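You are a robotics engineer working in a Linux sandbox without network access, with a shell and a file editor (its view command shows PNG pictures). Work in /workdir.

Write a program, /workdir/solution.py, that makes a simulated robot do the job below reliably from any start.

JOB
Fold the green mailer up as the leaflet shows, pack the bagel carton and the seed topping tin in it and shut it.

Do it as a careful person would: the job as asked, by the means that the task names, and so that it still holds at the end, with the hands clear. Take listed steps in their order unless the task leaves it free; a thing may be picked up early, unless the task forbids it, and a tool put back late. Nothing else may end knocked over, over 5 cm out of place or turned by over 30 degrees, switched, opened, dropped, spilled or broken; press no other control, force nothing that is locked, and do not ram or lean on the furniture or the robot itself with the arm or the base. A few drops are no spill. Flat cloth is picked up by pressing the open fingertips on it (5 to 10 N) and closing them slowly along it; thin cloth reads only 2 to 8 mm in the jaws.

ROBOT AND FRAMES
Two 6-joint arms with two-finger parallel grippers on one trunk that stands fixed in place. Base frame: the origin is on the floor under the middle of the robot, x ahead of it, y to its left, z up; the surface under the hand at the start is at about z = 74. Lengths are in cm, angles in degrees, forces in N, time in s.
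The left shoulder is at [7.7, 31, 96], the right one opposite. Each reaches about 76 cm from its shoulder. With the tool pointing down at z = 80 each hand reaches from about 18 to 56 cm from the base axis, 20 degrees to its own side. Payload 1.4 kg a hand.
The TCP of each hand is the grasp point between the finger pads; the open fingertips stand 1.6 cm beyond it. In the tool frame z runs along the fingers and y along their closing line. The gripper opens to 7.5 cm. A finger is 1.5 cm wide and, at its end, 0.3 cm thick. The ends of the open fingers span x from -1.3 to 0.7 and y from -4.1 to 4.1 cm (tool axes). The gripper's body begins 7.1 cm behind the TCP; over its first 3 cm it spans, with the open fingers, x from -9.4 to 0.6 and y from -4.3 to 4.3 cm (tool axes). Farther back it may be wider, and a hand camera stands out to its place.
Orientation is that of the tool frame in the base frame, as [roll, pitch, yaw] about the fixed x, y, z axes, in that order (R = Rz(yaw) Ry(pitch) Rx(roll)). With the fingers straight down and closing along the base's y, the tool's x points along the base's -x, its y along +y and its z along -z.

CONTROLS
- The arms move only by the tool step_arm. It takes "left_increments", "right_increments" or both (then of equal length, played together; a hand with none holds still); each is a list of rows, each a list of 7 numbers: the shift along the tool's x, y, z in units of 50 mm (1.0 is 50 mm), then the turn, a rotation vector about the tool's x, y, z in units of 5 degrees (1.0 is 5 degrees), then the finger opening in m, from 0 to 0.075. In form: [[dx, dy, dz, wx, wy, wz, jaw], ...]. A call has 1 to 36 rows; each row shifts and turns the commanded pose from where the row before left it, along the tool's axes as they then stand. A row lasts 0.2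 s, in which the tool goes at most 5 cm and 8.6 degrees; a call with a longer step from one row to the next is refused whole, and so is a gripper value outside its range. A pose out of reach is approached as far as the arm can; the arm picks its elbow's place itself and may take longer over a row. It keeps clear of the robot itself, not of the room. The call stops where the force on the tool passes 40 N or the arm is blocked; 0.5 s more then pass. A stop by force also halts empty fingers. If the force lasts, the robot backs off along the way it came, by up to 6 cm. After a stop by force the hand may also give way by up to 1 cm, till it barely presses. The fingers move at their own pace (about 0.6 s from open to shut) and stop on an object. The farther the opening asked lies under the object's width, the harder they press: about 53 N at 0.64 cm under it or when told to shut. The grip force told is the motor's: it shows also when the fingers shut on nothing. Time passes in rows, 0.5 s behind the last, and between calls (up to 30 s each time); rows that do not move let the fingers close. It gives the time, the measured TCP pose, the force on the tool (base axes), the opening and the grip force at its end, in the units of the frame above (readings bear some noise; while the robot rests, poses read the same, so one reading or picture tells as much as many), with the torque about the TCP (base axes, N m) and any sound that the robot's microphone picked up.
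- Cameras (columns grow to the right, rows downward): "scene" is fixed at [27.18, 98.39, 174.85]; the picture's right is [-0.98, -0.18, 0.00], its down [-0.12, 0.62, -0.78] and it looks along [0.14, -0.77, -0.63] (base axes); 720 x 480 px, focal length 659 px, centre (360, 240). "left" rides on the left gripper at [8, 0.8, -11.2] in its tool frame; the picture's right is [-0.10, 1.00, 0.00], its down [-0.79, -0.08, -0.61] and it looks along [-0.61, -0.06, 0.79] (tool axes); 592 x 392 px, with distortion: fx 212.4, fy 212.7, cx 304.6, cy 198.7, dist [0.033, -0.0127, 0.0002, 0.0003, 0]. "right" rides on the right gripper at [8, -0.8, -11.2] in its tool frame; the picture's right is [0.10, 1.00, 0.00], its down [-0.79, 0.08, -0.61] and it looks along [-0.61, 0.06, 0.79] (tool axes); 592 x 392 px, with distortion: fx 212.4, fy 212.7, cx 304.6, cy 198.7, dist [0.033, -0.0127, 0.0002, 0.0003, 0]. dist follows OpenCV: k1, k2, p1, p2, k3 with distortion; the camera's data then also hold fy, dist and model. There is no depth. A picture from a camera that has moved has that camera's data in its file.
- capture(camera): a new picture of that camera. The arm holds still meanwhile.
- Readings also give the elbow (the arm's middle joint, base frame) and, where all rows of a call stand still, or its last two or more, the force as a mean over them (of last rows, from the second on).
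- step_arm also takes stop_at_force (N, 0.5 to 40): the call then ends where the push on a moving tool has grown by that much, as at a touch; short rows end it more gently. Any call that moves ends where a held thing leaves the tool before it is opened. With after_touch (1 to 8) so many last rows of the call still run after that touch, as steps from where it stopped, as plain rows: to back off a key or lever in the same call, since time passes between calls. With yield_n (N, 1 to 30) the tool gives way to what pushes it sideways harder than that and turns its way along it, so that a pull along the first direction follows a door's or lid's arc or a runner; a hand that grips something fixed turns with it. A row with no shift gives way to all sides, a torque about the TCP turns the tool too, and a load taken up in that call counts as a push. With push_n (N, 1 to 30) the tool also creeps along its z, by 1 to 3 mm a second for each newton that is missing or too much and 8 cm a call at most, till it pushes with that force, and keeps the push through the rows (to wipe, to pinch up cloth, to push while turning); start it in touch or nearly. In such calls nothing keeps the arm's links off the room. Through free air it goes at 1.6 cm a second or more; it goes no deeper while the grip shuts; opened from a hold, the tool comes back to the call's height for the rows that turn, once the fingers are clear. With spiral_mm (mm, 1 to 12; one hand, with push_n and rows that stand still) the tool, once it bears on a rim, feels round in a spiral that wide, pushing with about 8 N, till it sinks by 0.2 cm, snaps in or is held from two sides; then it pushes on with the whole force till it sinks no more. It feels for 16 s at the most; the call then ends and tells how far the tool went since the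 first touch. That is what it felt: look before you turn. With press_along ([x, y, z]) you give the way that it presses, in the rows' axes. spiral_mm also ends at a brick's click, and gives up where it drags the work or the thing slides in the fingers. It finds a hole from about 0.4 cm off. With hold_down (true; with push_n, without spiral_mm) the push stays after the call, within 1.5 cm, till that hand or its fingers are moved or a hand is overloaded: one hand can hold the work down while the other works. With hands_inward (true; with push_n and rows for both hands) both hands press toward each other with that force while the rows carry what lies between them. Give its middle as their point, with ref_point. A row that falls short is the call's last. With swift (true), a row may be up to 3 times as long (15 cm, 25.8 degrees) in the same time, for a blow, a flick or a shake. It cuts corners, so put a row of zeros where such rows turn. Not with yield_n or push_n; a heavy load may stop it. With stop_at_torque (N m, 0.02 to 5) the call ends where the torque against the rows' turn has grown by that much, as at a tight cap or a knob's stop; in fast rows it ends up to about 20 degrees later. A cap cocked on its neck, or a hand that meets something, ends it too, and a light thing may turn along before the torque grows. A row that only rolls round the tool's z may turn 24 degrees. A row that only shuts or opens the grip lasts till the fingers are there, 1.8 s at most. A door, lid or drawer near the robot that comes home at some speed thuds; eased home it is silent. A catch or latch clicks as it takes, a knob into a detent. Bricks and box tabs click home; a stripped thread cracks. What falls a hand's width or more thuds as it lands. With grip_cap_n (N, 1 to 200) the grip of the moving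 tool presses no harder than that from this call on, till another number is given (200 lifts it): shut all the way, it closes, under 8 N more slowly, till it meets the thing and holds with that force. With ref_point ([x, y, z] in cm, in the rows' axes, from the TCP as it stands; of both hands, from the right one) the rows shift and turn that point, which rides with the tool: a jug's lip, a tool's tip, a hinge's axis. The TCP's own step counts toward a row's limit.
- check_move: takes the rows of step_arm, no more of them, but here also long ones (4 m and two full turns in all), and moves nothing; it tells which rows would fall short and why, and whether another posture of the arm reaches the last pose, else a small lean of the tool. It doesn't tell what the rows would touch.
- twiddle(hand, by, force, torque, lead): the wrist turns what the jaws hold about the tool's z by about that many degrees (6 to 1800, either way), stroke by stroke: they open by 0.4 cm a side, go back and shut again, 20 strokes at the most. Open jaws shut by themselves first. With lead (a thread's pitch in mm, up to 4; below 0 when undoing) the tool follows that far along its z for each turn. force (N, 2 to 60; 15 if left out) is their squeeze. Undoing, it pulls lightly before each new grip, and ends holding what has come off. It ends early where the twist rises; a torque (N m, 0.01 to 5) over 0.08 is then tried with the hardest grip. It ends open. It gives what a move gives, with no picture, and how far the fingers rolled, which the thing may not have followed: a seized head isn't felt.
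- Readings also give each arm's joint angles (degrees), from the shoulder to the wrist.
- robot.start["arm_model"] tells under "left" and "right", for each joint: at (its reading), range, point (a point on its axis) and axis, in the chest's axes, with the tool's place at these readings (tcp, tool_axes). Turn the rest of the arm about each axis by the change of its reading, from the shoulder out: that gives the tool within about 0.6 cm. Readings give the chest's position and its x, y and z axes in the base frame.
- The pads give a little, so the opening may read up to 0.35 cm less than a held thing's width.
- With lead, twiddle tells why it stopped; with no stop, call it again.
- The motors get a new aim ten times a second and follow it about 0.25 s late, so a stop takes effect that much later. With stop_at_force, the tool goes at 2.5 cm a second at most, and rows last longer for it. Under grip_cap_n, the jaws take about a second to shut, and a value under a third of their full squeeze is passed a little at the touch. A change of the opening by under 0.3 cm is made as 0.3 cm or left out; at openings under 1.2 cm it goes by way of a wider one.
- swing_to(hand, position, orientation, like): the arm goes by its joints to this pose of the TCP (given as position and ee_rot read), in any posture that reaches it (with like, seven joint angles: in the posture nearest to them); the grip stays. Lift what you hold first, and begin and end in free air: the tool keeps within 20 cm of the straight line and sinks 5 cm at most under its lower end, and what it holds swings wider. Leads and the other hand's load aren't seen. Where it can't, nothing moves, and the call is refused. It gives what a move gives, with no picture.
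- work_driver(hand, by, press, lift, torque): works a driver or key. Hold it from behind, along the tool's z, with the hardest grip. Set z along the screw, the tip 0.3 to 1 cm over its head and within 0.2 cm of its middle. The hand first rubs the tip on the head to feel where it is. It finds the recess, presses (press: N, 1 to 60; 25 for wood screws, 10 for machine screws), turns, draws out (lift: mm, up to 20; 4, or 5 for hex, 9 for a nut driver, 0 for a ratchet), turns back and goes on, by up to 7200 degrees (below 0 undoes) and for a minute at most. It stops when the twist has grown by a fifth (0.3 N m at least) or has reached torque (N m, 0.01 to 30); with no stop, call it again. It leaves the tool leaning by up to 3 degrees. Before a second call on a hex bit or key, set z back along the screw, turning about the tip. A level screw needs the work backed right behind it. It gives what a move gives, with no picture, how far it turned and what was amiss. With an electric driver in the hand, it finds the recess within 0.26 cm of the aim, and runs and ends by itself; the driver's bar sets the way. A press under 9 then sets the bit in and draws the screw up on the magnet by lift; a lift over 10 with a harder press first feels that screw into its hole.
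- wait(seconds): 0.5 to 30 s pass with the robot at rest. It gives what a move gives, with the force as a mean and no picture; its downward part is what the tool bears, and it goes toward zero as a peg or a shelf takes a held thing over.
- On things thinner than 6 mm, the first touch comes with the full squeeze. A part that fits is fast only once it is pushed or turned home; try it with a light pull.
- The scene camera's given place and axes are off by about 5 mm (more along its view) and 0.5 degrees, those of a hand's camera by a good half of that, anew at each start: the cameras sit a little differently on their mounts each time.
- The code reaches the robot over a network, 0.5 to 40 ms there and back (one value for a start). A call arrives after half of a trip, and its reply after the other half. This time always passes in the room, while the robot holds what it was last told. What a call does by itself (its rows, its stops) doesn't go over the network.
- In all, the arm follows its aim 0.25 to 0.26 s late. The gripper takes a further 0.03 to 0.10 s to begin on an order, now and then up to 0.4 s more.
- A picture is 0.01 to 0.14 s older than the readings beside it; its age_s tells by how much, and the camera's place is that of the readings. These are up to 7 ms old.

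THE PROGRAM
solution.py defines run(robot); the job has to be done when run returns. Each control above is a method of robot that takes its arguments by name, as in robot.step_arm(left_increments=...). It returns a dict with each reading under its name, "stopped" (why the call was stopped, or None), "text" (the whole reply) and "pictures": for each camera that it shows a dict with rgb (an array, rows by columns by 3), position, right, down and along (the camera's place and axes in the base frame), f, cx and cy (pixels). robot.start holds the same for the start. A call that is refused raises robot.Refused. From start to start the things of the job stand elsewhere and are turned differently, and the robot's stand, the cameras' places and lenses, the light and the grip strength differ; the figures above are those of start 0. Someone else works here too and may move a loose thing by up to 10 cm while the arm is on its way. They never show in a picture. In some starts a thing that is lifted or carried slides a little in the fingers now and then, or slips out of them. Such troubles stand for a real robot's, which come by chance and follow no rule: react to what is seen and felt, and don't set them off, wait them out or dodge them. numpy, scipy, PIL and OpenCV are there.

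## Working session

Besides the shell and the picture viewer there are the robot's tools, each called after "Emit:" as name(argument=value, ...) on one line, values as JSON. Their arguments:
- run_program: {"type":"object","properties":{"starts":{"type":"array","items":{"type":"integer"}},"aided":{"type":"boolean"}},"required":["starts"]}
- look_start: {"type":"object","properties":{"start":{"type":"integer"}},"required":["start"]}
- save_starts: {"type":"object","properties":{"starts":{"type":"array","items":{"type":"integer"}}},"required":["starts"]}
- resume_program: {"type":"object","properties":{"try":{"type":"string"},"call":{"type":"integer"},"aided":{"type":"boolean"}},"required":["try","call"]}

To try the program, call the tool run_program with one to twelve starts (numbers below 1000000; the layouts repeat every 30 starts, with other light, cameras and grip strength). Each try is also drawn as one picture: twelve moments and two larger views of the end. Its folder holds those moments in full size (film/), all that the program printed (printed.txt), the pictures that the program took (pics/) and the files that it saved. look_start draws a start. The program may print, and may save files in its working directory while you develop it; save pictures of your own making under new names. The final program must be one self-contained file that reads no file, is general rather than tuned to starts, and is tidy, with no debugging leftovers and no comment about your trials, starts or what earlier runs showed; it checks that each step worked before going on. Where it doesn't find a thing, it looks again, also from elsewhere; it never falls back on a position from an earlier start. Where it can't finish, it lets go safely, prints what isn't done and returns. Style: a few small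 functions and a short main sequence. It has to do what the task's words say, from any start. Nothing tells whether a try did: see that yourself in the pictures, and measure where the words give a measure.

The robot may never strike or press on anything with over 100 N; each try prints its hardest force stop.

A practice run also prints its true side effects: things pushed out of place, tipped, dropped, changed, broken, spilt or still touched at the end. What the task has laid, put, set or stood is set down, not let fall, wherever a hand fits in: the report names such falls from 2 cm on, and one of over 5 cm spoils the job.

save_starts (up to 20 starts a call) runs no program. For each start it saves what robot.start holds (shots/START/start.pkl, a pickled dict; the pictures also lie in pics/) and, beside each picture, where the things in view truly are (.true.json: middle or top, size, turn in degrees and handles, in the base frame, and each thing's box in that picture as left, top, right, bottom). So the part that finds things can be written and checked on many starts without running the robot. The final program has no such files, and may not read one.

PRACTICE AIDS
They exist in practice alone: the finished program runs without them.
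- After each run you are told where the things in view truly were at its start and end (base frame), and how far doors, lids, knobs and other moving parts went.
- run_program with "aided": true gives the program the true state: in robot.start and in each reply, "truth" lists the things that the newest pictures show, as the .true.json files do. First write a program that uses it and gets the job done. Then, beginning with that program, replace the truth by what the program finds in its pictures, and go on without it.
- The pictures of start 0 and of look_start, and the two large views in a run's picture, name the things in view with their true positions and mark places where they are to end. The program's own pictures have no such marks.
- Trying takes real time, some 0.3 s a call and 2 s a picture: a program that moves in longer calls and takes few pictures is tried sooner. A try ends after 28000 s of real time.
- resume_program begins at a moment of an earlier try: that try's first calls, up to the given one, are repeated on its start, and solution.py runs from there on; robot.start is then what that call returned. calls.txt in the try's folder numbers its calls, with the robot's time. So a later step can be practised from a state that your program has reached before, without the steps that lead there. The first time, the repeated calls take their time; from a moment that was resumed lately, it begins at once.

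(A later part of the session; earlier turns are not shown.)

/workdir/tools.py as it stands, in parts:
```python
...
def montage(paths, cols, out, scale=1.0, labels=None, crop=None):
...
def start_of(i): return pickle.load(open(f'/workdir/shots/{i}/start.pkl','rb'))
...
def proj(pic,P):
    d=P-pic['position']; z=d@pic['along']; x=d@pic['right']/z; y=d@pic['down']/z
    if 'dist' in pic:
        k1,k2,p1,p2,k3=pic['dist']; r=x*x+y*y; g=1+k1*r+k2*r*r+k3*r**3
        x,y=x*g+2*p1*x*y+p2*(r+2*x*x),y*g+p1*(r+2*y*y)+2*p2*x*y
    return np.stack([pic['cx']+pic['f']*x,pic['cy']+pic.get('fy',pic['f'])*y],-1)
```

View /workdir/tmp/m.png

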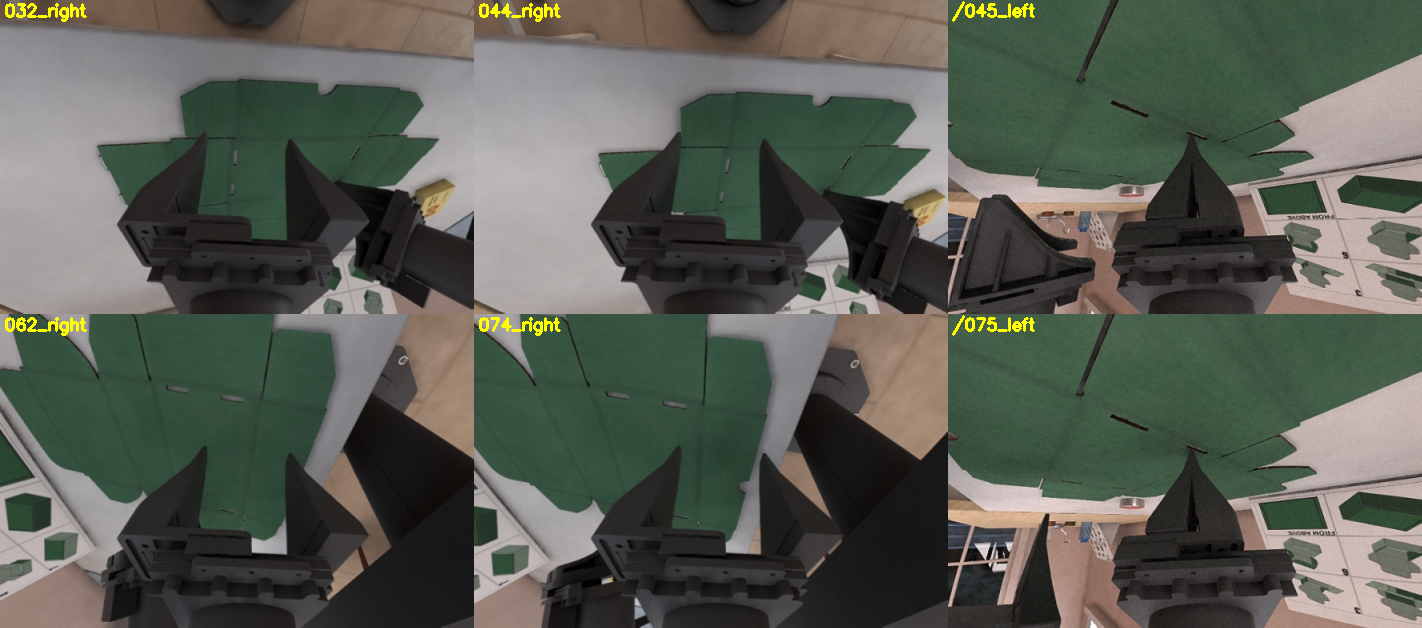

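```bash
cd /workdir; cat > tmp/tips.py <<'EOF'
import sys; sys.path.insert(0,'/workdir')
from tools import *
from scipy.ndimage import map_coordinates
np.set_printoptions(precision=2,suppress=True,linewidth=200)
def tips(rgb):
    """apex of the two dark fingers"""
    L=rgb.astype(np.float32).max(-1) if 0 else rgb[...,0].astype(np.float32)
    return L
for h in ['left','right']:
    st=np.array([start_of(i)['pictures'][h]['rgb'] for i in range(30)])
    m=st.mean(0).astype(np.uint8)
    cv2.imwrite(f'tmp/mean_{h}.png',m[...,::-1])
    pic=start_of(0)['pictures'][h]; s=start_of(0)
    from scipy.spatial.transform import Rotation as Rot
    R=Rot.from_euler('xyz',s[h+'_ee_rot'],degrees=True).as_matrix(); p=np.array(s[h+'_position'])
    print(h,(pic['position']-p)@R,[pic[k]@R for k in('right','down','along')])
    for x in (-0.3,0.1,0.6): print(x,proj(pic,p+np.array([[x,-3.75,1.6],[x,3.75,1.6],[x,0,1.6]])@R.T).ravel())
ims=[start_of(i)['pictures']['right']['rgb'][155:215,225:385,::-1] for i in (2,5,7,8,11,12,16,17)]
montage(ims,2,'tmp/m.png',5)
EOF
python3 tmp/tips.py
```

```text
left [  8.03   0.72 -11.21] [array([-0.1,  1. , -0. ]), array([-0.79, -0.08, -0.61]), array([-0.61, -0.06,  0.79])]
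-0.3 [254.44 185.71 358.68 177.05 305.78 181.47]
0.1 [253.08 181.09 359.02 172.15 305.24 176.73]
0.6 [251.32 175.11 359.47 165.79 304.55 170.58]
right [  8.05  -0.78 -11.22] [array([0.1, 1. , 0. ]), array([-0.79,  0.08, -0.61]), array([-0.61,  0.06,  0.79])]
-0.3 [251.32 177.21 355.39 185.78 304.11 181.59]
0.1 [250.99 172.32 356.76 181.17 304.65 176.85]
0.6 [250.56 165.98 358.53 175.2  305.36 170.71]
```

View /workdir/tmp/m.png

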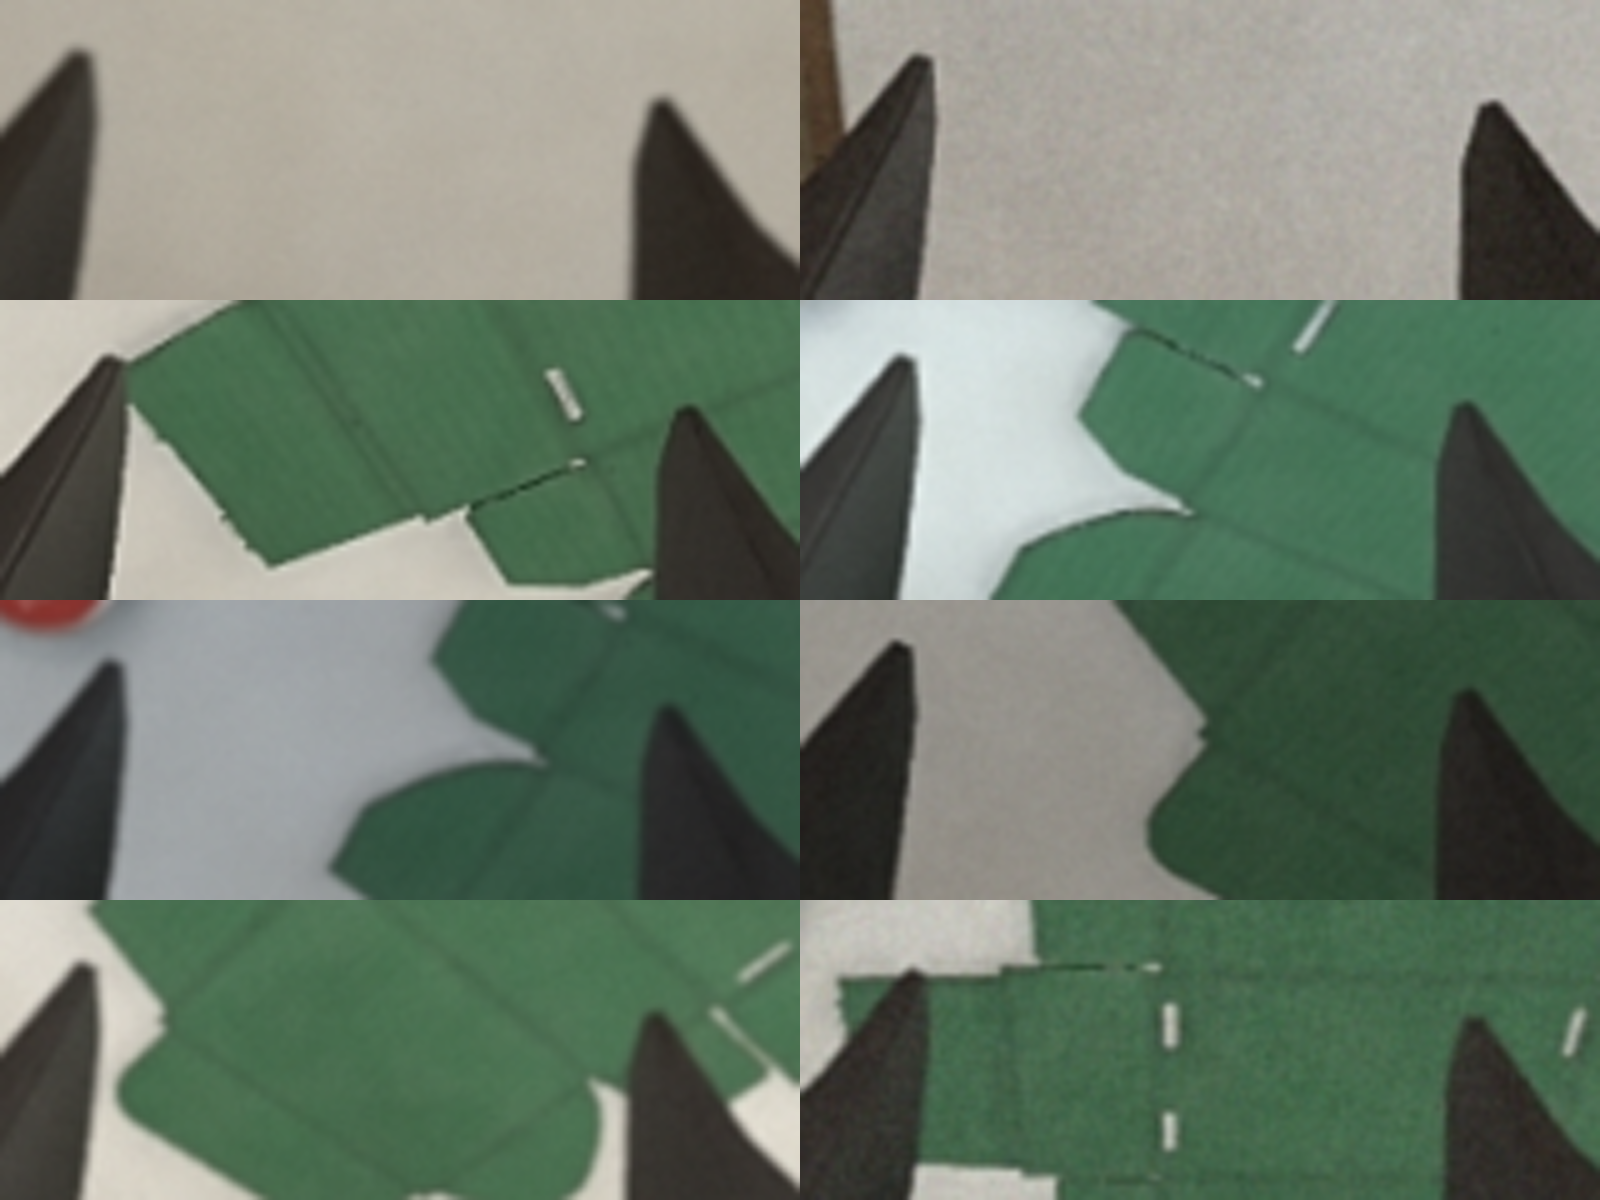

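```bash
cd /workdir && ls && cat mk.sh && wc -l src/* && cat src/a_head.py src/b_arm.py
```

```text
__pycache__
kin.py
last.sh
lib0.py
mk.sh
pics
runs
shots
solution.py
src
start0
tmp
tools.py
vis0.py
#!/bin/bash
cd /workdir/src; cat a_head.py b_arm.py c_flat.py dev.py "$@" > ../solution.py; python3 -m py_compile ../solution.py
   48 src/a_head.py
  175 src/b_arm.py
  190 src/c_flat.py
   50 src/dev.py
   19 src/survey.py
   28 src/x1.py
  510 total
"""Folds a roll-end mailer from its flat blank, packs a carton and a tin in it and shuts it.

Lengths are in cm, angles in degrees.  Points on the mailer are (u, v, w): u to the right along
the front wall, v from the front wall to the back wall, w up, from the middle of its floor.
"""
import cv2
import numpy as np
from scipy.ndimage import map_coordinates
from scipy.spatial.transform import Rotation

TABLE = 74.0
X, Y, Z = np.eye(3)
RAD = np.pi / 180


class Trouble(Exception):
    """The job cannot go on."""


def unit(a):
    a = np.asarray(a, float)
    return a / (np.linalg.norm(a, axis=-1, keepdims=True) + 1e-12)


def turn(axis, degrees):
    x, y, z = unit(axis)
    k = np.array([[0, -z, y], [z, 0, -x], [-y, x, 0]])
    return np.eye(3) + np.sin(degrees * RAD) * k + (1 - np.cos(degrees * RAD)) * k @ k


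def rotation(vector):
    return turn(vector, np.linalg.norm(vector))


def rotvec(matrix):
    return cv2.Rodrigues(matrix)[0].ravel() / RAD


def frame(z, x):
    """Tool axes with the fingers along z and the camera side as near to x as can be."""
    z = unit(z)
    x = unit(x - z * (z @ x))
    return np.c_[x, np.cross(z, x), z]


def wrap(degrees):
    return (degrees + 180) % 360 - 180


# ---------------------------------------------------------------- arms

JOINTS = [0, 1, 3, 4, 5, 6]
FRICTION = np.array([0.25, 0.7, 0.55, 0.6, 0.5, 0.45])    # lag of each moving joint, degrees
STIFFNESS = np.array([80, 80, 80, 10, 10, 10]) * RAD      # N m per degree
SAG = np.array([0, 0.05, 0.05, 0.43, 0.45, 0])            # unread give, degrees per N m
MASSES = np.array([1.2, 1.0, 0.45, 0.4, 0.7])
TIP = np.array([0.1, 0.0, 1.6])                           # end of the shut fingers, tool axes


class Arm:
    """Kinematics of one arm, with the errors of its readings as far as they are known."""

    def __init__(self, side, start):
        model, chest = start["arm_model"][side], np.array(start["chest position"])
        self.side, self.sign = side, 1 if side == "right" else -1
        self.at = np.array(model["at"])[JOINTS]
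        self.low, self.high = np.array(model["range"])[JOINTS].T + [[2.0], [-2.0]]
        self.points = np.array(model["point"])[JOINTS] + chest
        self.axes = unit(np.array(model["axis"])[JOINTS])
        self.tcp = np.array(model["tcp"]) + chest
        self.tool = Rotation.from_matrix(np.array(model["tool_axes"]).T).as_matrix()
        self.offset, self.mount = np.zeros(6), np.zeros(6)
        self.read(start)
        self.aim, self.lead = self.q.copy(), np.zeros(6)
        self.command = self.reading
        self.jaw = min(start[side + "_grip_width"], 7.5)

    def chain(self, q):
        """Tool place and axes, and each joint's point and axis."""
        r, t, points, axes = np.eye(3), np.zeros(3), [], []
        for point, axis, angle in zip(self.points, self.axes, q - self.at):
            points.append(r @ point + t)
            axes.append(r @ axis)
            r = r @ turn(axis, angle)
            t = points[-1] - r @ point
        return r @ self.tcp + t, r @ self.tool, np.array(points), np.array(axes)

    def error(self, q):
        """True joint angles less the read ones."""
        p, r, points, axes = self.chain(q)
        centres = np.vstack([(points[1:4] + points[2:5]) / 2, points[5], p + r @ [-4, 0, -8]])
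        moment = np.cumsum((centres * MASSES[:, None])[::-1], 0)[::-1]
        lever = moment - np.cumsum(MASSES[::-1])[::-1, None] * points[1:]
        torque = -0.0981 * (lever[:, 1] * axes[1:, 0] - lever[:, 0] * axes[1:, 1])
        return self.offset + SAG * np.r_[0, torque]

    def jacobian(self, q, point):
        """Shift of a point on the tool and turn of the tool for a degree of each joint."""
        _, _, points, axes = self.chain(q)
        return np.vstack([np.cross(axes, point - points).T * RAD, axes.T])

    def solve(self, p, r, q, bounded=True):
        """Joint angles near q that put the model's tool at a pose, and by how far they miss."""
        for _ in range(25):
            now, axes_now, points, axes = self.chain(q)
            miss = np.r_[p - now, 0.25 * rotvec(r @ axes_now.T)]
            if np.linalg.norm(miss) < 0.005:
                break
            j = np.vstack([np.cross(axes, now - points).T * RAD, 0.25 * axes.T])
            step = j.T @ np.linalg.solve(j @ j.T + 1e-4 * np.eye(6), miss)
            q = q + step * min(1, 25 / np.abs(step).max())
            if bounded:
                q = np.clip(q, self.low, self.high)
        return q, np.linalg.norm(miss)

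    def joints_for(self, tip, r, near):
        """Readings at which the fingertips truly are at a pose."""
        q, miss = self.solve(tip - r @ TIP, r, near + self.offset)
        return np.clip(q - self.error(q - self.offset), self.low, self.high), miss

    def pose(self, q=None):
        """True place of the fingertips and true tool axes."""
        q = self.q if q is None else q
        p, r, _, _ = self.chain(q + self.error(q))
        return p + r @ TIP, r

    def read(self, reply):
        r = Rotation.from_euler("xyz", reply[self.side + "_ee_rot"], degrees=True).as_matrix()
        self.reading = np.array(reply[self.side + "_position"]), r
        rough = np.array(reply[self.side + "_joint angles"])[JOINTS]
        self.q = self.solve(*self.reading, rough, bounded=False)[0]
        self.force = np.array(reply[self.side + "_force"])
        self.width = reply[self.side + "_grip_width"]

    def facing(self, tip, pitch, roll=0):
        """Tool axes leaning out from the shoulder by pitch, the camera on the shoulder's side."""
        out = unit((tip - self.points[0]) * [1, 1, 0])
        return frame(out * np.sin(pitch * RAD) - Z * np.cos(pitch * RAD), -out - Z * 1e-3) @ turn(Z, roll)


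class Hands:
    """Moves both arms along fingertip paths, making up for their friction and their errors."""

    def __init__(self, robot):
        self.robot = robot
        self.left, self.right = Arm("left", robot.start), Arm("right", robot.start)
        self.arms = self.left, self.right
        self.heard = ""

    def line(self, arm, waypoints, speed=4.0, spin=7.0):
        """Joint rows through waypoints (tip, axes[, jaw[, force]]), in straight lines."""
        q, jaw, rows = arm.aim, arm.jaw, []
        p0, r0 = arm.pose(q)
        for p, r, *rest in waypoints:
            jaw = jaw if not rest or rest[0] is None else rest[0]
            force = rest[1] if len(rest) > 1 else None
            swing = rotvec(r @ r0.T)
            n = max(1, int(np.ceil(max(np.linalg.norm(p - p0) / speed, np.linalg.norm(swing) / spin) - 0.01)))
            for k in np.arange(1, n + 1) / n:
                q, miss = arm.joints_for(p0 + k * (p - p0), rotation(k * swing) @ r0, q)
                if miss > 0.3:
                    note(f"MISS {arm.side} {miss:.1f} at {p0 + k * (p - p0)} q {q}")
                rows.append((q, jaw, force))
            p0, r0 = p, r
        return rows

    def swing(self, arm, tip, r, jaw=None):
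        """Joint rows straight through joint space to a pose."""
        goal, miss = arm.joints_for(tip, r, np.r_[arm.aim[0], 30, 90, 40, 90, 0])
        if miss > 0.3:
            note(f"MISS swing {arm.side} {miss:.1f} at {tip} q {goal}")
        n = int(np.abs(goal - arm.aim).max() / 5) + 1
        return [(arm.aim + (goal - arm.aim) * k / n, arm.jaw if jaw is None else jaw, None) for k in range(1, n + 1)]

    def play(self, plans, **options):
        """Runs joint rows {arm: [(q, jaw, force)]}; the shorter plan waits at its end."""
        poses = {}
        for arm, rows in plans.items():
            poses[arm], at = [], arm.q.copy()
            for q, jaw, force in rows:
                moving = np.abs(q - at) > 0.08
                arm.lead = np.where(moving, np.sign(q - at) * FRICTION, arm.lead)
                at = np.where(moving, q, at)
                goal = q + arm.lead
                if force is not None:
                    goal = goal + np.asarray(force) @ arm.jacobian(q, arm.pose(q)[0])[:3] / RAD / 100 / STIFFNESS
                poses[arm].append((*arm.chain(np.clip(goal, arm.low - 1, arm.high + 1))[:2], jaw))
                arm.aim, arm.jaw = q, jaw
        self.send(poses, **options)

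    def send(self, poses, **options):
        rows = {arm: [] for arm in poses}
        for i in range(max(map(len, poses.values()))):
            goals = {arm: path[min(i, len(path) - 1)] for arm, path in poses.items()}
            n = 1 + int(max(max(np.linalg.norm(p - arm.command[0]) / 4.8,
                                np.linalg.norm(rotvec(arm.command[1].T @ r)) / 8.3) for arm, (p, r, _) in goals.items()))
            for arm, (p, r, jaw) in goals.items():
                p0, r0 = arm.command
                spin = rotvec(r0.T @ r) / n
                for k in range(n):
                    shift = (r0 @ rotation(k * spin)).T @ (p - p0) / n
                    rows[arm].append([*map(float, shift / 5), *map(float, spin / 5), float(jaw) / 100])
                arm.command = p, r
        for i in range(0, max(map(len, rows.values())), 36):
            reply = self.robot.step_arm(**{arm.side + "_increments": r[i:i + 36] for arm, r in rows.items()}, **options)
            for arm in self.arms:
                arm.read(reply)
            self.heard += reply["text"]
            trace(self, reply, list(poses))
            if reply["stopped"] or "out of reach" in reply["text"]:
                raise Trouble("desync")

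    def go(self, arm, *waypoints, **pace):
        self.play({arm: self.line(arm, waypoints, **pace)})

    def settle(self, *arms, within=0.15):
        """Repeats the last aim until the fingertips are there."""
        for _ in range(3):
            off = [a for a in arms if np.linalg.norm(a.pose()[0] - a.pose(a.aim)[0]) > within]
            if not off:
                break
            self.play({a: [(a.aim, a.jaw, None)] for a in off})
```

```bash
cd /workdir && cat src/c_flat.py src/dev.py src/survey.py src/x1.py tools.py
```

```text
# ---------------------------------------------------------------- the blank

CARD = 0.3
HALF = [(0, -10.9), (0.75, -11.2), (1.05, -11.95), (9.0, -11.95), (9.0, -11.7), (11.8, -11.55), (14.25, -10.25),
        (14.25, -6.4), (13.9, -5.9), (15.63, -5.75), (15.63, -5.4), (22.45, -5.1), (22.45, 5.1), (15.63, 5.4),
        (15.63, 5.75), (13.9, 5.9), (14.25, 6.4), (14.25, 10.25), (11.8, 11.55), (9.0, 11.75), (8.4, 12.2),
        (9.5, 12.55), (10.7, 13.2), (11.8, 14.2), (12.8, 15.5), (13.65, 17.0), (13.65, 20.25), (8.22, 22.25),
        (8.22, 22.93), (7.8, 22.93), (7.8, 26.6), (7.65, 27.37), (7.21, 28.01), (6.57, 28.45), (5.8, 28.6)]
OUTLINE = np.array(HALF + [(-u, v) for u, v in HALF[:0:-1]])


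def along_edges(polygon, step=0.5):
    """Points on a counter-clockwise polygon's longer sides, and the outward normals there."""
    points, normals = [], []
    for a, b in zip(polygon, np.roll(polygon, -1, 0)):
        length = np.linalg.norm(b - a)
        if length > 0.9:
            n, d = max(1, int((length - 0.5) / step)), (b - a) / length
            for k in range(n):
                points.append([*(a + d * (0.25 + (k + 0.5) / n * (length - 0.5))), 0])
                normals.append([d[1], -d[0], 0])
    return np.array(points), np.array(normals)


RIM, RIM_NORMALS = along_edges(OUTLINE)


class View:
    """A picture with its camera; the camera's pose follows the calibration."""

    def __init__(self, name, picture, arm):
        self.name, self.picture, self.arm = name, picture, arm
        self.given = np.array(picture["position"]), np.array([picture[k] for k in ("right", "down", "along")]).T
        self.place, self.axes = self.given
        smooth = cv2.GaussianBlur(picture["rgb"].astype(np.float32), (0, 0), 0.7)
        self.rgb, self.red = smooth, smooth[..., 0].copy()
        self.green = (smooth @ np.float32([-0.6, 1, -0.4])) / (smooth.sum(-1) + 30)
        if arm:
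            self.q, self.tool = arm.q.copy(), arm.reading[1]

    def correct(self, errors):
        """Errors: the joints' offsets and the mount's shift and turn, or the fixed camera's shift and turn."""
        place, axes = self.given
        if self.arm:
            p0, r0 = self.arm.chain(self.q)[:2]
            p1, r1 = self.arm.chain(self.q + self.arm.error(self.q) - self.arm.offset + errors[:6])[:2]
            self.place = p1 + r1 @ (r0.T @ (place - p0) + errors[6:9])
            self.axes = r1 @ rotation(errors[9:]) @ r0.T @ axes
            mount = np.kron(np.eye(2), r1)
            return np.hstack([self.arm.jacobian(self.q + errors[:6], self.place), mount])
        self.place, self.axes = place + errors[:3], rotation(errors[3:]) @ axes
        return np.eye(6)

    def project(self, points):
        d, c = (points - self.place) @ self.axes, self.picture
        xy = d[..., :2] / np.maximum(d[..., 2:], 1e-3)
        if "dist" in c:
            r2 = np.minimum((xy ** 2).sum(-1, keepdims=True), 3.2)
            xy = xy * (1 + c["dist"][0] * r2 + c["dist"][1] * r2 ** 2)
        return xy * [c["f"], c.get("fy", c["f"])] + [c["cx"] - 0.5, c["cy"] - 0.5]

    def sample(self, image, pixels):
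        return map_coordinates(image, [pixels[..., 1], pixels[..., 0]], order=1, cval=np.nan)

    def find_edges(self, pixels, normals, reach):
        """How far along each normal green card gives way to something lighter, NaN where nowhere."""
        s = np.arange(-reach - 4, reach + 4.01, 0.5)
        line = pixels[:, None] + s[:, None] * normals[:, None]
        green, red = self.sample(self.green, line), self.sample(self.red, line)
        rise = red[:, 10:-6] - red[:, 6:-10]
        fits = (green[:, :-16] > 0.055) & (green[:, 16:] < 0.04) & (red[:, 16:] > 1.5 * red[:, :-16])
        score = np.nan_to_num(np.where(fits, rise / (red[:, 16:] + 1), 0)) * (1 - 0.3 * np.abs(s[8:-8]) / reach)
        i, best = np.arange(len(pixels)), score.argmax(1)
        j = best.clip(1, score.shape[1] - 2)
        a, b, c = rise[i, j - 1], rise[i, j], rise[i, j + 1]
        found = s[8:-8][j] + 0.5 * np.clip(0.5 * (a - c) / np.minimum(a - 2 * b + c, -1e-6), -1, 1)
        return np.where((score[i, best] > 0.12) & (j == best), found, np.nan)


def place_of(pose):
    """Origin and axes of the mailer's frame for (x, y, yaw)."""
    return np.array([pose[0], pose[1], TABLE]), turn(Z, pose[2])


def spot_blank(views):
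    """Rough (x, y, yaw) of the flat blank: its outline matched to a plan view of the table."""
    xs, ys = np.arange(-15, 110, 1.0), np.arange(-80, 80, 1.0)
    grid = np.stack([*np.meshgrid(xs, ys), np.full((len(ys), len(xs)), TABLE)], -1)
    vote = 0
    for view in views:
        pixels = view.project(grid)
        green, red = view.sample(view.green, pixels), view.sample(view.red, pixels)
        vote = vote + (green > 0.055) * 1.0 - ((green < 0.03) & (red > 80)) * 1.0
    best = (-np.inf,)
    for yaw in range(-180, 180, 4):
        shape = np.zeros((71, 71), np.float32)
        corners = (OUTLINE @ turn(Z, yaw)[:2, :2].T + 35) * 16
        cv2.fillPoly(shape, [corners.round().astype(np.int32)], 1.0, shift=4)
        shape = 2 * shape - cv2.dilate(shape, np.ones((5, 5)))
        match = cv2.matchTemplate(np.clip(vote, -1, 1).astype(np.float32), shape, cv2.TM_CCORR)
        row, column = np.unravel_index(match.argmax(), match.shape)
        best = max(best, (match.max(), xs[column + 35], ys[row + 35], yaw))
    return np.array(best[1:]), best[0]


def rim_equations(view, pose, reach):
    """Edge misses of the flat blank in a view, and how the camera's shift and turn change them."""
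    origin, axes = place_of(pose)
    points, normals = origin + RIM @ axes.T, RIM_NORMALS @ axes.T
    points[:, 2] += CARD * (((view.place - points) * normals).sum(1) < 0)
    pixels = view.project(points)
    slope = np.stack([view.project(points + 0.01 * e) - pixels for e in np.eye(3)], 1) / 0.01
    tangent = np.einsum("ni,nij->nj", np.cross(Z, normals), slope)
    across = unit(tangent[:, ::-1] * [1, -1])
    across *= np.sign(np.einsum("ni,nij,nj->n", normals, slope, across))[:, None]
    miss = view.find_edges(pixels, across, reach)
    seen = np.isfinite(miss)
    pull = np.einsum("nij,nj->ni", slope, across)[seen]
    return miss[seen], -np.hstack([pull, np.cross(points[seen] - view.place, pull) * RAD])


class Eyes:
    """Takes pictures and keeps the errors of the arms and cameras, measured on the flat blank."""

    SLOTS = {"left": slice(0, 12), "right": slice(12, 24), "scene": slice(24, 30)}
    SPREAD = np.array([0.7, 1.0, 1.0, 3, 2, 3, 0.25, 0.25, 0.25, 0.35, 0.35, 0.35] * 2 + [0.6] * 3 + [0.5] * 3)
    PLAY = {"scene": np.array([0.03] * 3 + [0.02] * 3), "hand": np.array([0.1] * 3 + [0.2] * 3)}

    def __init__(self, hands):
        self.hands, self.errors, self.records = hands, np.zeros(30), []

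    def take(self, name):
        picture = self.hands.robot.capture(camera=name)["pictures"][name]
        view = View(name, picture, getattr(self.hands, name, None))
        view.correct(self.errors[self.SLOTS[name]])
        keep(view)
        return view

    def lock_on(self, view, pose, spread):
        """Moves the view's camera until the blank's outline fits; gives the fit's weight, or None."""
        total, prior = np.zeros(6), np.diag(1 / np.repeat(spread, 3) ** 2)
        for reach in (30, 20, 12, 8, 4, 3, 3):
            miss, slope = rim_equations(view, pose, reach)
            if len(miss) < 40:
                return None
            step, scale = np.zeros(6), reach / 5
            for _ in range(4):
                weight = 1 / (scale ** 2 + (miss - slope @ step) ** 2)
                normal = slope.T @ (slope * weight[:, None])
                step = np.linalg.solve(normal + prior, slope.T @ (weight * miss) - prior @ total)
            total += step
            view.place, view.axes = view.place + step[:3], rotation(step[3:]) @ view.axes
        return normal / 3 if np.median(np.abs(miss - slope @ step)) < 0.5 else None

    def calibrate(self, views, pose):
        """Fits the errors and the flat blank's pose to these views and to all earlier ones."""
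        group = []
        for view in views:
            weight = self.lock_on(view, pose, (1.5, 3.0))
            if weight is not None:
                origin, axes = place_of(pose)
                noise = np.linalg.inv(weight + 1e-6 * np.eye(6)) + np.diag(self.PLAY["hand" if view.arm else "scene"] ** 2)
                group.append((view, axes.T @ (view.place - origin), axes.T @ view.axes, np.linalg.inv(noise)))
        if not group:
            return None
        self.records.append((np.array(pose, float), group))
        for _ in range(4):
            size = 30 + 3 * len(self.records)
            normal = np.diag(np.r_[1 / self.SPREAD ** 2, np.full(size - 30, 1e-3)])
            right = np.r_[-self.errors / self.SPREAD ** 2, np.zeros(size - 30)]
            for i, (at, records) in enumerate(self.records):
                origin, axes = place_of(at)
                for view, place, tilt, weight in records:
                    slope = np.zeros((6, size))
                    slope[:, self.SLOTS[view.name]] = view.correct(self.errors[self.SLOTS[view.name]])
                    slope[:, 30 + 3 * i:33 + 3 * i] = -np.c_[np.eye(6)[:, :2], np.r_[np.cross(Z, axes @ place) * RAD, Z]]
                    miss = np.r_[origin + axes @ place - view.place, rotvec(axes @ tilt @ view.axes.T)]
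                    weight = weight / (1 + miss @ weight @ miss / 40)
                    normal += slope.T @ weight @ slope
                    right += slope.T @ weight @ miss
            step = np.linalg.solve(normal, right)
            self.errors += step[:30]
            for i, (at, _) in enumerate(self.records):
                at += step[30 + 3 * i:33 + 3 * i]
        for arm in self.hands.arms:
            arm.offset = self.errors[self.SLOTS[arm.side]][:6].copy()
        note(f"calibrated on {len(group)}/{len(views)}", self.records[-1][0], self.errors)
        return self.records[-1][0].copy()


import pickle, time, os
np.set_printoptions(precision=2, suppress=True, linewidth=250)
LOG = open('log.txt', 'w')
DEV = dict(n=0, truth={}, origin=None, views=[], dyn=[])
def note(*a): print(*a, file=LOG, flush=True)
def short(name): return ''.join(w[0] for w in name.split()[2:]).replace('w', '').replace('lid', 'l') or 'M'
def digest(reply):
    if 'truth' not in reply: return ''
    o = []
    for t in reply['truth']:
        DEV['truth'][t['name']] = t
        if t['name'] == 'green mailer':
            o.insert(0, 'M(%.1f %.1f %.0f%s)' % (*t['centre'][:2], t['yaw'], ' tilt%d' % t['tilt'] if t['tilt'] else ''))
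        elif abs(t.get('now', 0)) > 0.9: o.append(''.join(w[0] for w in t['name'].split()[2:]) + '=%.0f' % t['now'])
    return ' '.join(o[:1] + sorted(o[1:]))
def local(p):
    if DEV['origin'] is None: return p
    o, r = place_of(DEV['origin']); return (p - o) @ r
def fmt(a, d=1): return '(' + ' '.join('%.*f' % (d, x) for x in a) + ')'
def trace(hands, reply, arms):
    DEV['n'] += 1
    s = ''
    for a in arms:
        p = a.pose()[0]; e = local(p) - local(a.pose(a.aim)[0])
        s += f" {a.side[0].upper()}{fmt(local(p))} e{fmt(e)} F{fmt(local(a.force) - local(0 * X), 0)} j{a.width:.1f}"
        DEV['dyn'].append((a.side, a.q.copy(), a.command, a.force, reply[a.side + '_ft_torque']))
    extra = [l for l in reply['text'].split('\n') if not l.startswith(('time_s', 'left_', 'right_', 'chest', 'left joints', 'right joints'))]
    note(DEV['n'], 't%.0f' % reply['time_s'] + s, digest(reply), reply['stopped'] or '', extra or '')
def keep(view):
    DEV['n'] += 1
    DEV['views'].append(dict(n=DEV['n'], name=view.name, picture=view.picture, place=view.place, axes=view.axes, truth=dict(DEV['truth'])))
def true_pose():
    m = DEV['truth']['green mailer']; return np.array([*m['centre'][:2], m['yaw']])
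def save(name, *things):
    hands = things[0]; robot = hands.robot; hands.robot = None
    data = dict(n=DEV['n'], arms=[dict(a.__dict__) for a in hands.arms], errors=things[1].errors, rest=things[2:], origin=DEV['origin'])
    pickle.dump(data, open(name + '.pkl', 'wb')); hands.robot = robot
    note('SAVED', name, 'at call', DEV['n'])
def restore(robot, path):
    data = pickle.load(open(path, 'rb'))
    hands = Hands.__new__(Hands); hands.robot = robot; hands.heard = ''; arms = []
    for d in data['arms']:
        a = Arm.__new__(Arm); a.__dict__.update(d); arms.append(a)
    hands.left, hands.right = hands.arms = tuple(arms)
    eyes = Eyes(hands); eyes.errors = data['errors']; DEV['n'] = data['n']; DEV['origin'] = data['origin']; digest(robot.start)
    return (hands, eyes, *data['rest'])
def finish():
    pickle.dump(dict(views=DEV['views'], dyn=DEV['dyn']), open('dev.pkl', 'wb'))

def survey(hands, eyes):
    hands.play({a: hands.swing(a, np.array([22, -a.sign * 42, 92.]), a.facing(np.array([22, -a.sign * 42, 92.]), 10), 0) for a in hands.arms})
    views = [eyes.take('scene')]
    pose, score = spot_blank(views); note('spot', pose, score)
    c = place_of(pose)[0]
    for dx, dy, up, pitch, roll in [(-8, 22, 14, 25, 0), (4, 24, 10, 10, 60), (0, 16, 12, 35, -50), (-10, 16, 8, 15, 10)]:
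        plans = {}
        for a in hands.arms:
            p = c + [dx, -a.sign * dy, up]
            plans[a] = hands.swing(a, p, a.facing(p, pitch, roll * a.sign))
        hands.play(plans)
        views += [eyes.take(a.side) for a in hands.arms]
    return eyes.calibrate(views, pose)
def run(robot):
    digest(robot.start)
    try: main(robot)
    except Trouble as e: note('TROUBLE', e)
    finally: finish()
def lean(d, deg, x): return frame(unit(d) * np.sin(deg * RAD) - Z * np.cos(deg * RAD), x)
def main(robot):
    hands, eyes, pose = restore(robot, '/workdir/runs/008_start1/cal.pkl'); L, R = hands.arms
    o, ax = place_of(pose); W = lambda u, v, w: o + ax @ [u, v, w]; U, V = ax[:, 0], ax[:, 1]
    rl = L.facing(W(-6, 3, 0), 35)
    hands.go(L, (W(-7.5, 3.5, 4), rl), (W(-7.5, 3.5, 1), rl), (W(-7.5, 3.5, 0.3), rl, 0, -8 * Z))
    for name, hinge, d, size, xdir in [('ear', W(9.0, -8.4, 0), -U, 5.25, -V), ('front', W(6.5, -5.65, 0), V, 6.3, U)]:
        note('----', name)
        rr = lean(d, 10, xdir); jaw = 7
        off = rr[:, 1] * (jaw / 2) * np.sign(rr[2, 1])
        def T(rad, ang, dw=0, f=0):
            e = -d * np.cos(ang * RAD) + Z * np.sin(ang * RAD)
            return (hinge + e * rad + dw * Z + off, rr, jaw, -f * e)
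        hands.go(R, (R.pose()[0] + 4 * Z, R.pose()[1]), T(size + 0.8, 0, 5), T(size + 0.8, 0, 1.2)); hands.settle(R)
        hands.go(R, T(size + 0.8, 0, 0.6), T(size + 0.8, 0, 0.3), T(size + 0.8, 0, 0.0))
        w0 = local(R.pose()[0] - off)[2]; note('w0', w0)
        hands.go(R, T(size + 0.4, 0, w0 - 0.15), T(size, 0, w0 - 0.15), T(size - 0.3, 0, w0 - 0.15))
        hands.go(R, T(size - 0.2, 0, w0 - 0.15, 4))
        hands.go(R, *[T(size - 0.2, a, w0, 4) for a in (3, 6, 10, 15)])
        hands.go(R, *[T(size - 0.2, a, w0, 4) for a in (20, 27, 35, 45)])
        eyes.take('right')
        hands.go(R, *[T(size - 0.2 - k, a, w0, 2) for k, a in ((0.2, 52), (0.5, 60))])
        for top in (60, 90, 120, 140):
            hands.go(R, *[T(size - 1.2, a, w0) for a in np.linspace(55, top, 5)])
            hands.go(R, T(size - 1.2, top - 30, w0), T(size + 0.5, 30, w0))
        eyes.take('right'); eyes.take('left')
        for k in (5, 20):
            r = robot.wait(seconds=k); DEV['n'] += 1; note('wait', digest(r))
        hands.go(R, T(size + 0.5, 30, 8))
import numpy as np, cv2, json, glob, pickle
def montage(paths, cols, out, scale=1.0, labels=None, crop=None):
    ims=[]
    for i,p in enumerate(paths):
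        im=cv2.imread(p) if isinstance(p,str) else p.copy()
        if crop: im=im[crop[1]:crop[3],crop[0]:crop[2]]
        if scale!=1: im=cv2.resize(im,None,fx=scale,fy=scale,interpolation=cv2.INTER_AREA if scale<1 else cv2.INTER_CUBIC)
        im=np.ascontiguousarray(im)
        if labels: cv2.putText(im,str(labels[i]),(4,16),0,0.55,(0,255,255),2)
        ims.append(im)
    h=max(i.shape[0] for i in ims); w=max(i.shape[1] for i in ims)
    rows=(len(ims)+cols-1)//cols
    M=np.zeros((rows*h,cols*w,3),np.uint8)
    for i,im in enumerate(ims):
        r,c=divmod(i,cols); M[r*h:r*h+im.shape[0],c*w:c*w+im.shape[1]]=im
    cv2.imwrite(out,M)
def truth_of(i):
    T={}
    for c in ['scene','left','right']:
        for t in json.load(open(f'/workdir/shots/{i}/pics/000_{c}.true.json'))['things']: T[t['name']]=t
    return T
def start_of(i): return pickle.load(open(f'/workdir/shots/{i}/start.pkl','rb'))
def loadpic(p):
    d=json.load(open(p[:-4]+'.json'))
    d={k:(np.array(v) if isinstance(v,list) else v) for k,v in d.items()}
    d['rgb']=cv2.imread(p)[:,:,::-1].copy(); return d
def proj(pic,P):
    d=P-pic['position']; z=d@pic['along']; x=d@pic['right']/z; y=d@pic['down']/z
    if 'dist' in pic:
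        k1,k2,p1,p2,k3=pic['dist']; r=x*x+y*y; g=1+k1*r+k2*r*r+k3*r**3
        x,y=x*g+2*p1*x*y+p2*(r+2*x*x),y*g+p1*(r+2*y*y)+2*p2*x*y
    return np.stack([pic['cx']+pic['f']*x,pic['cy']+pic.get('fy',pic['f'])*y],-1)
```

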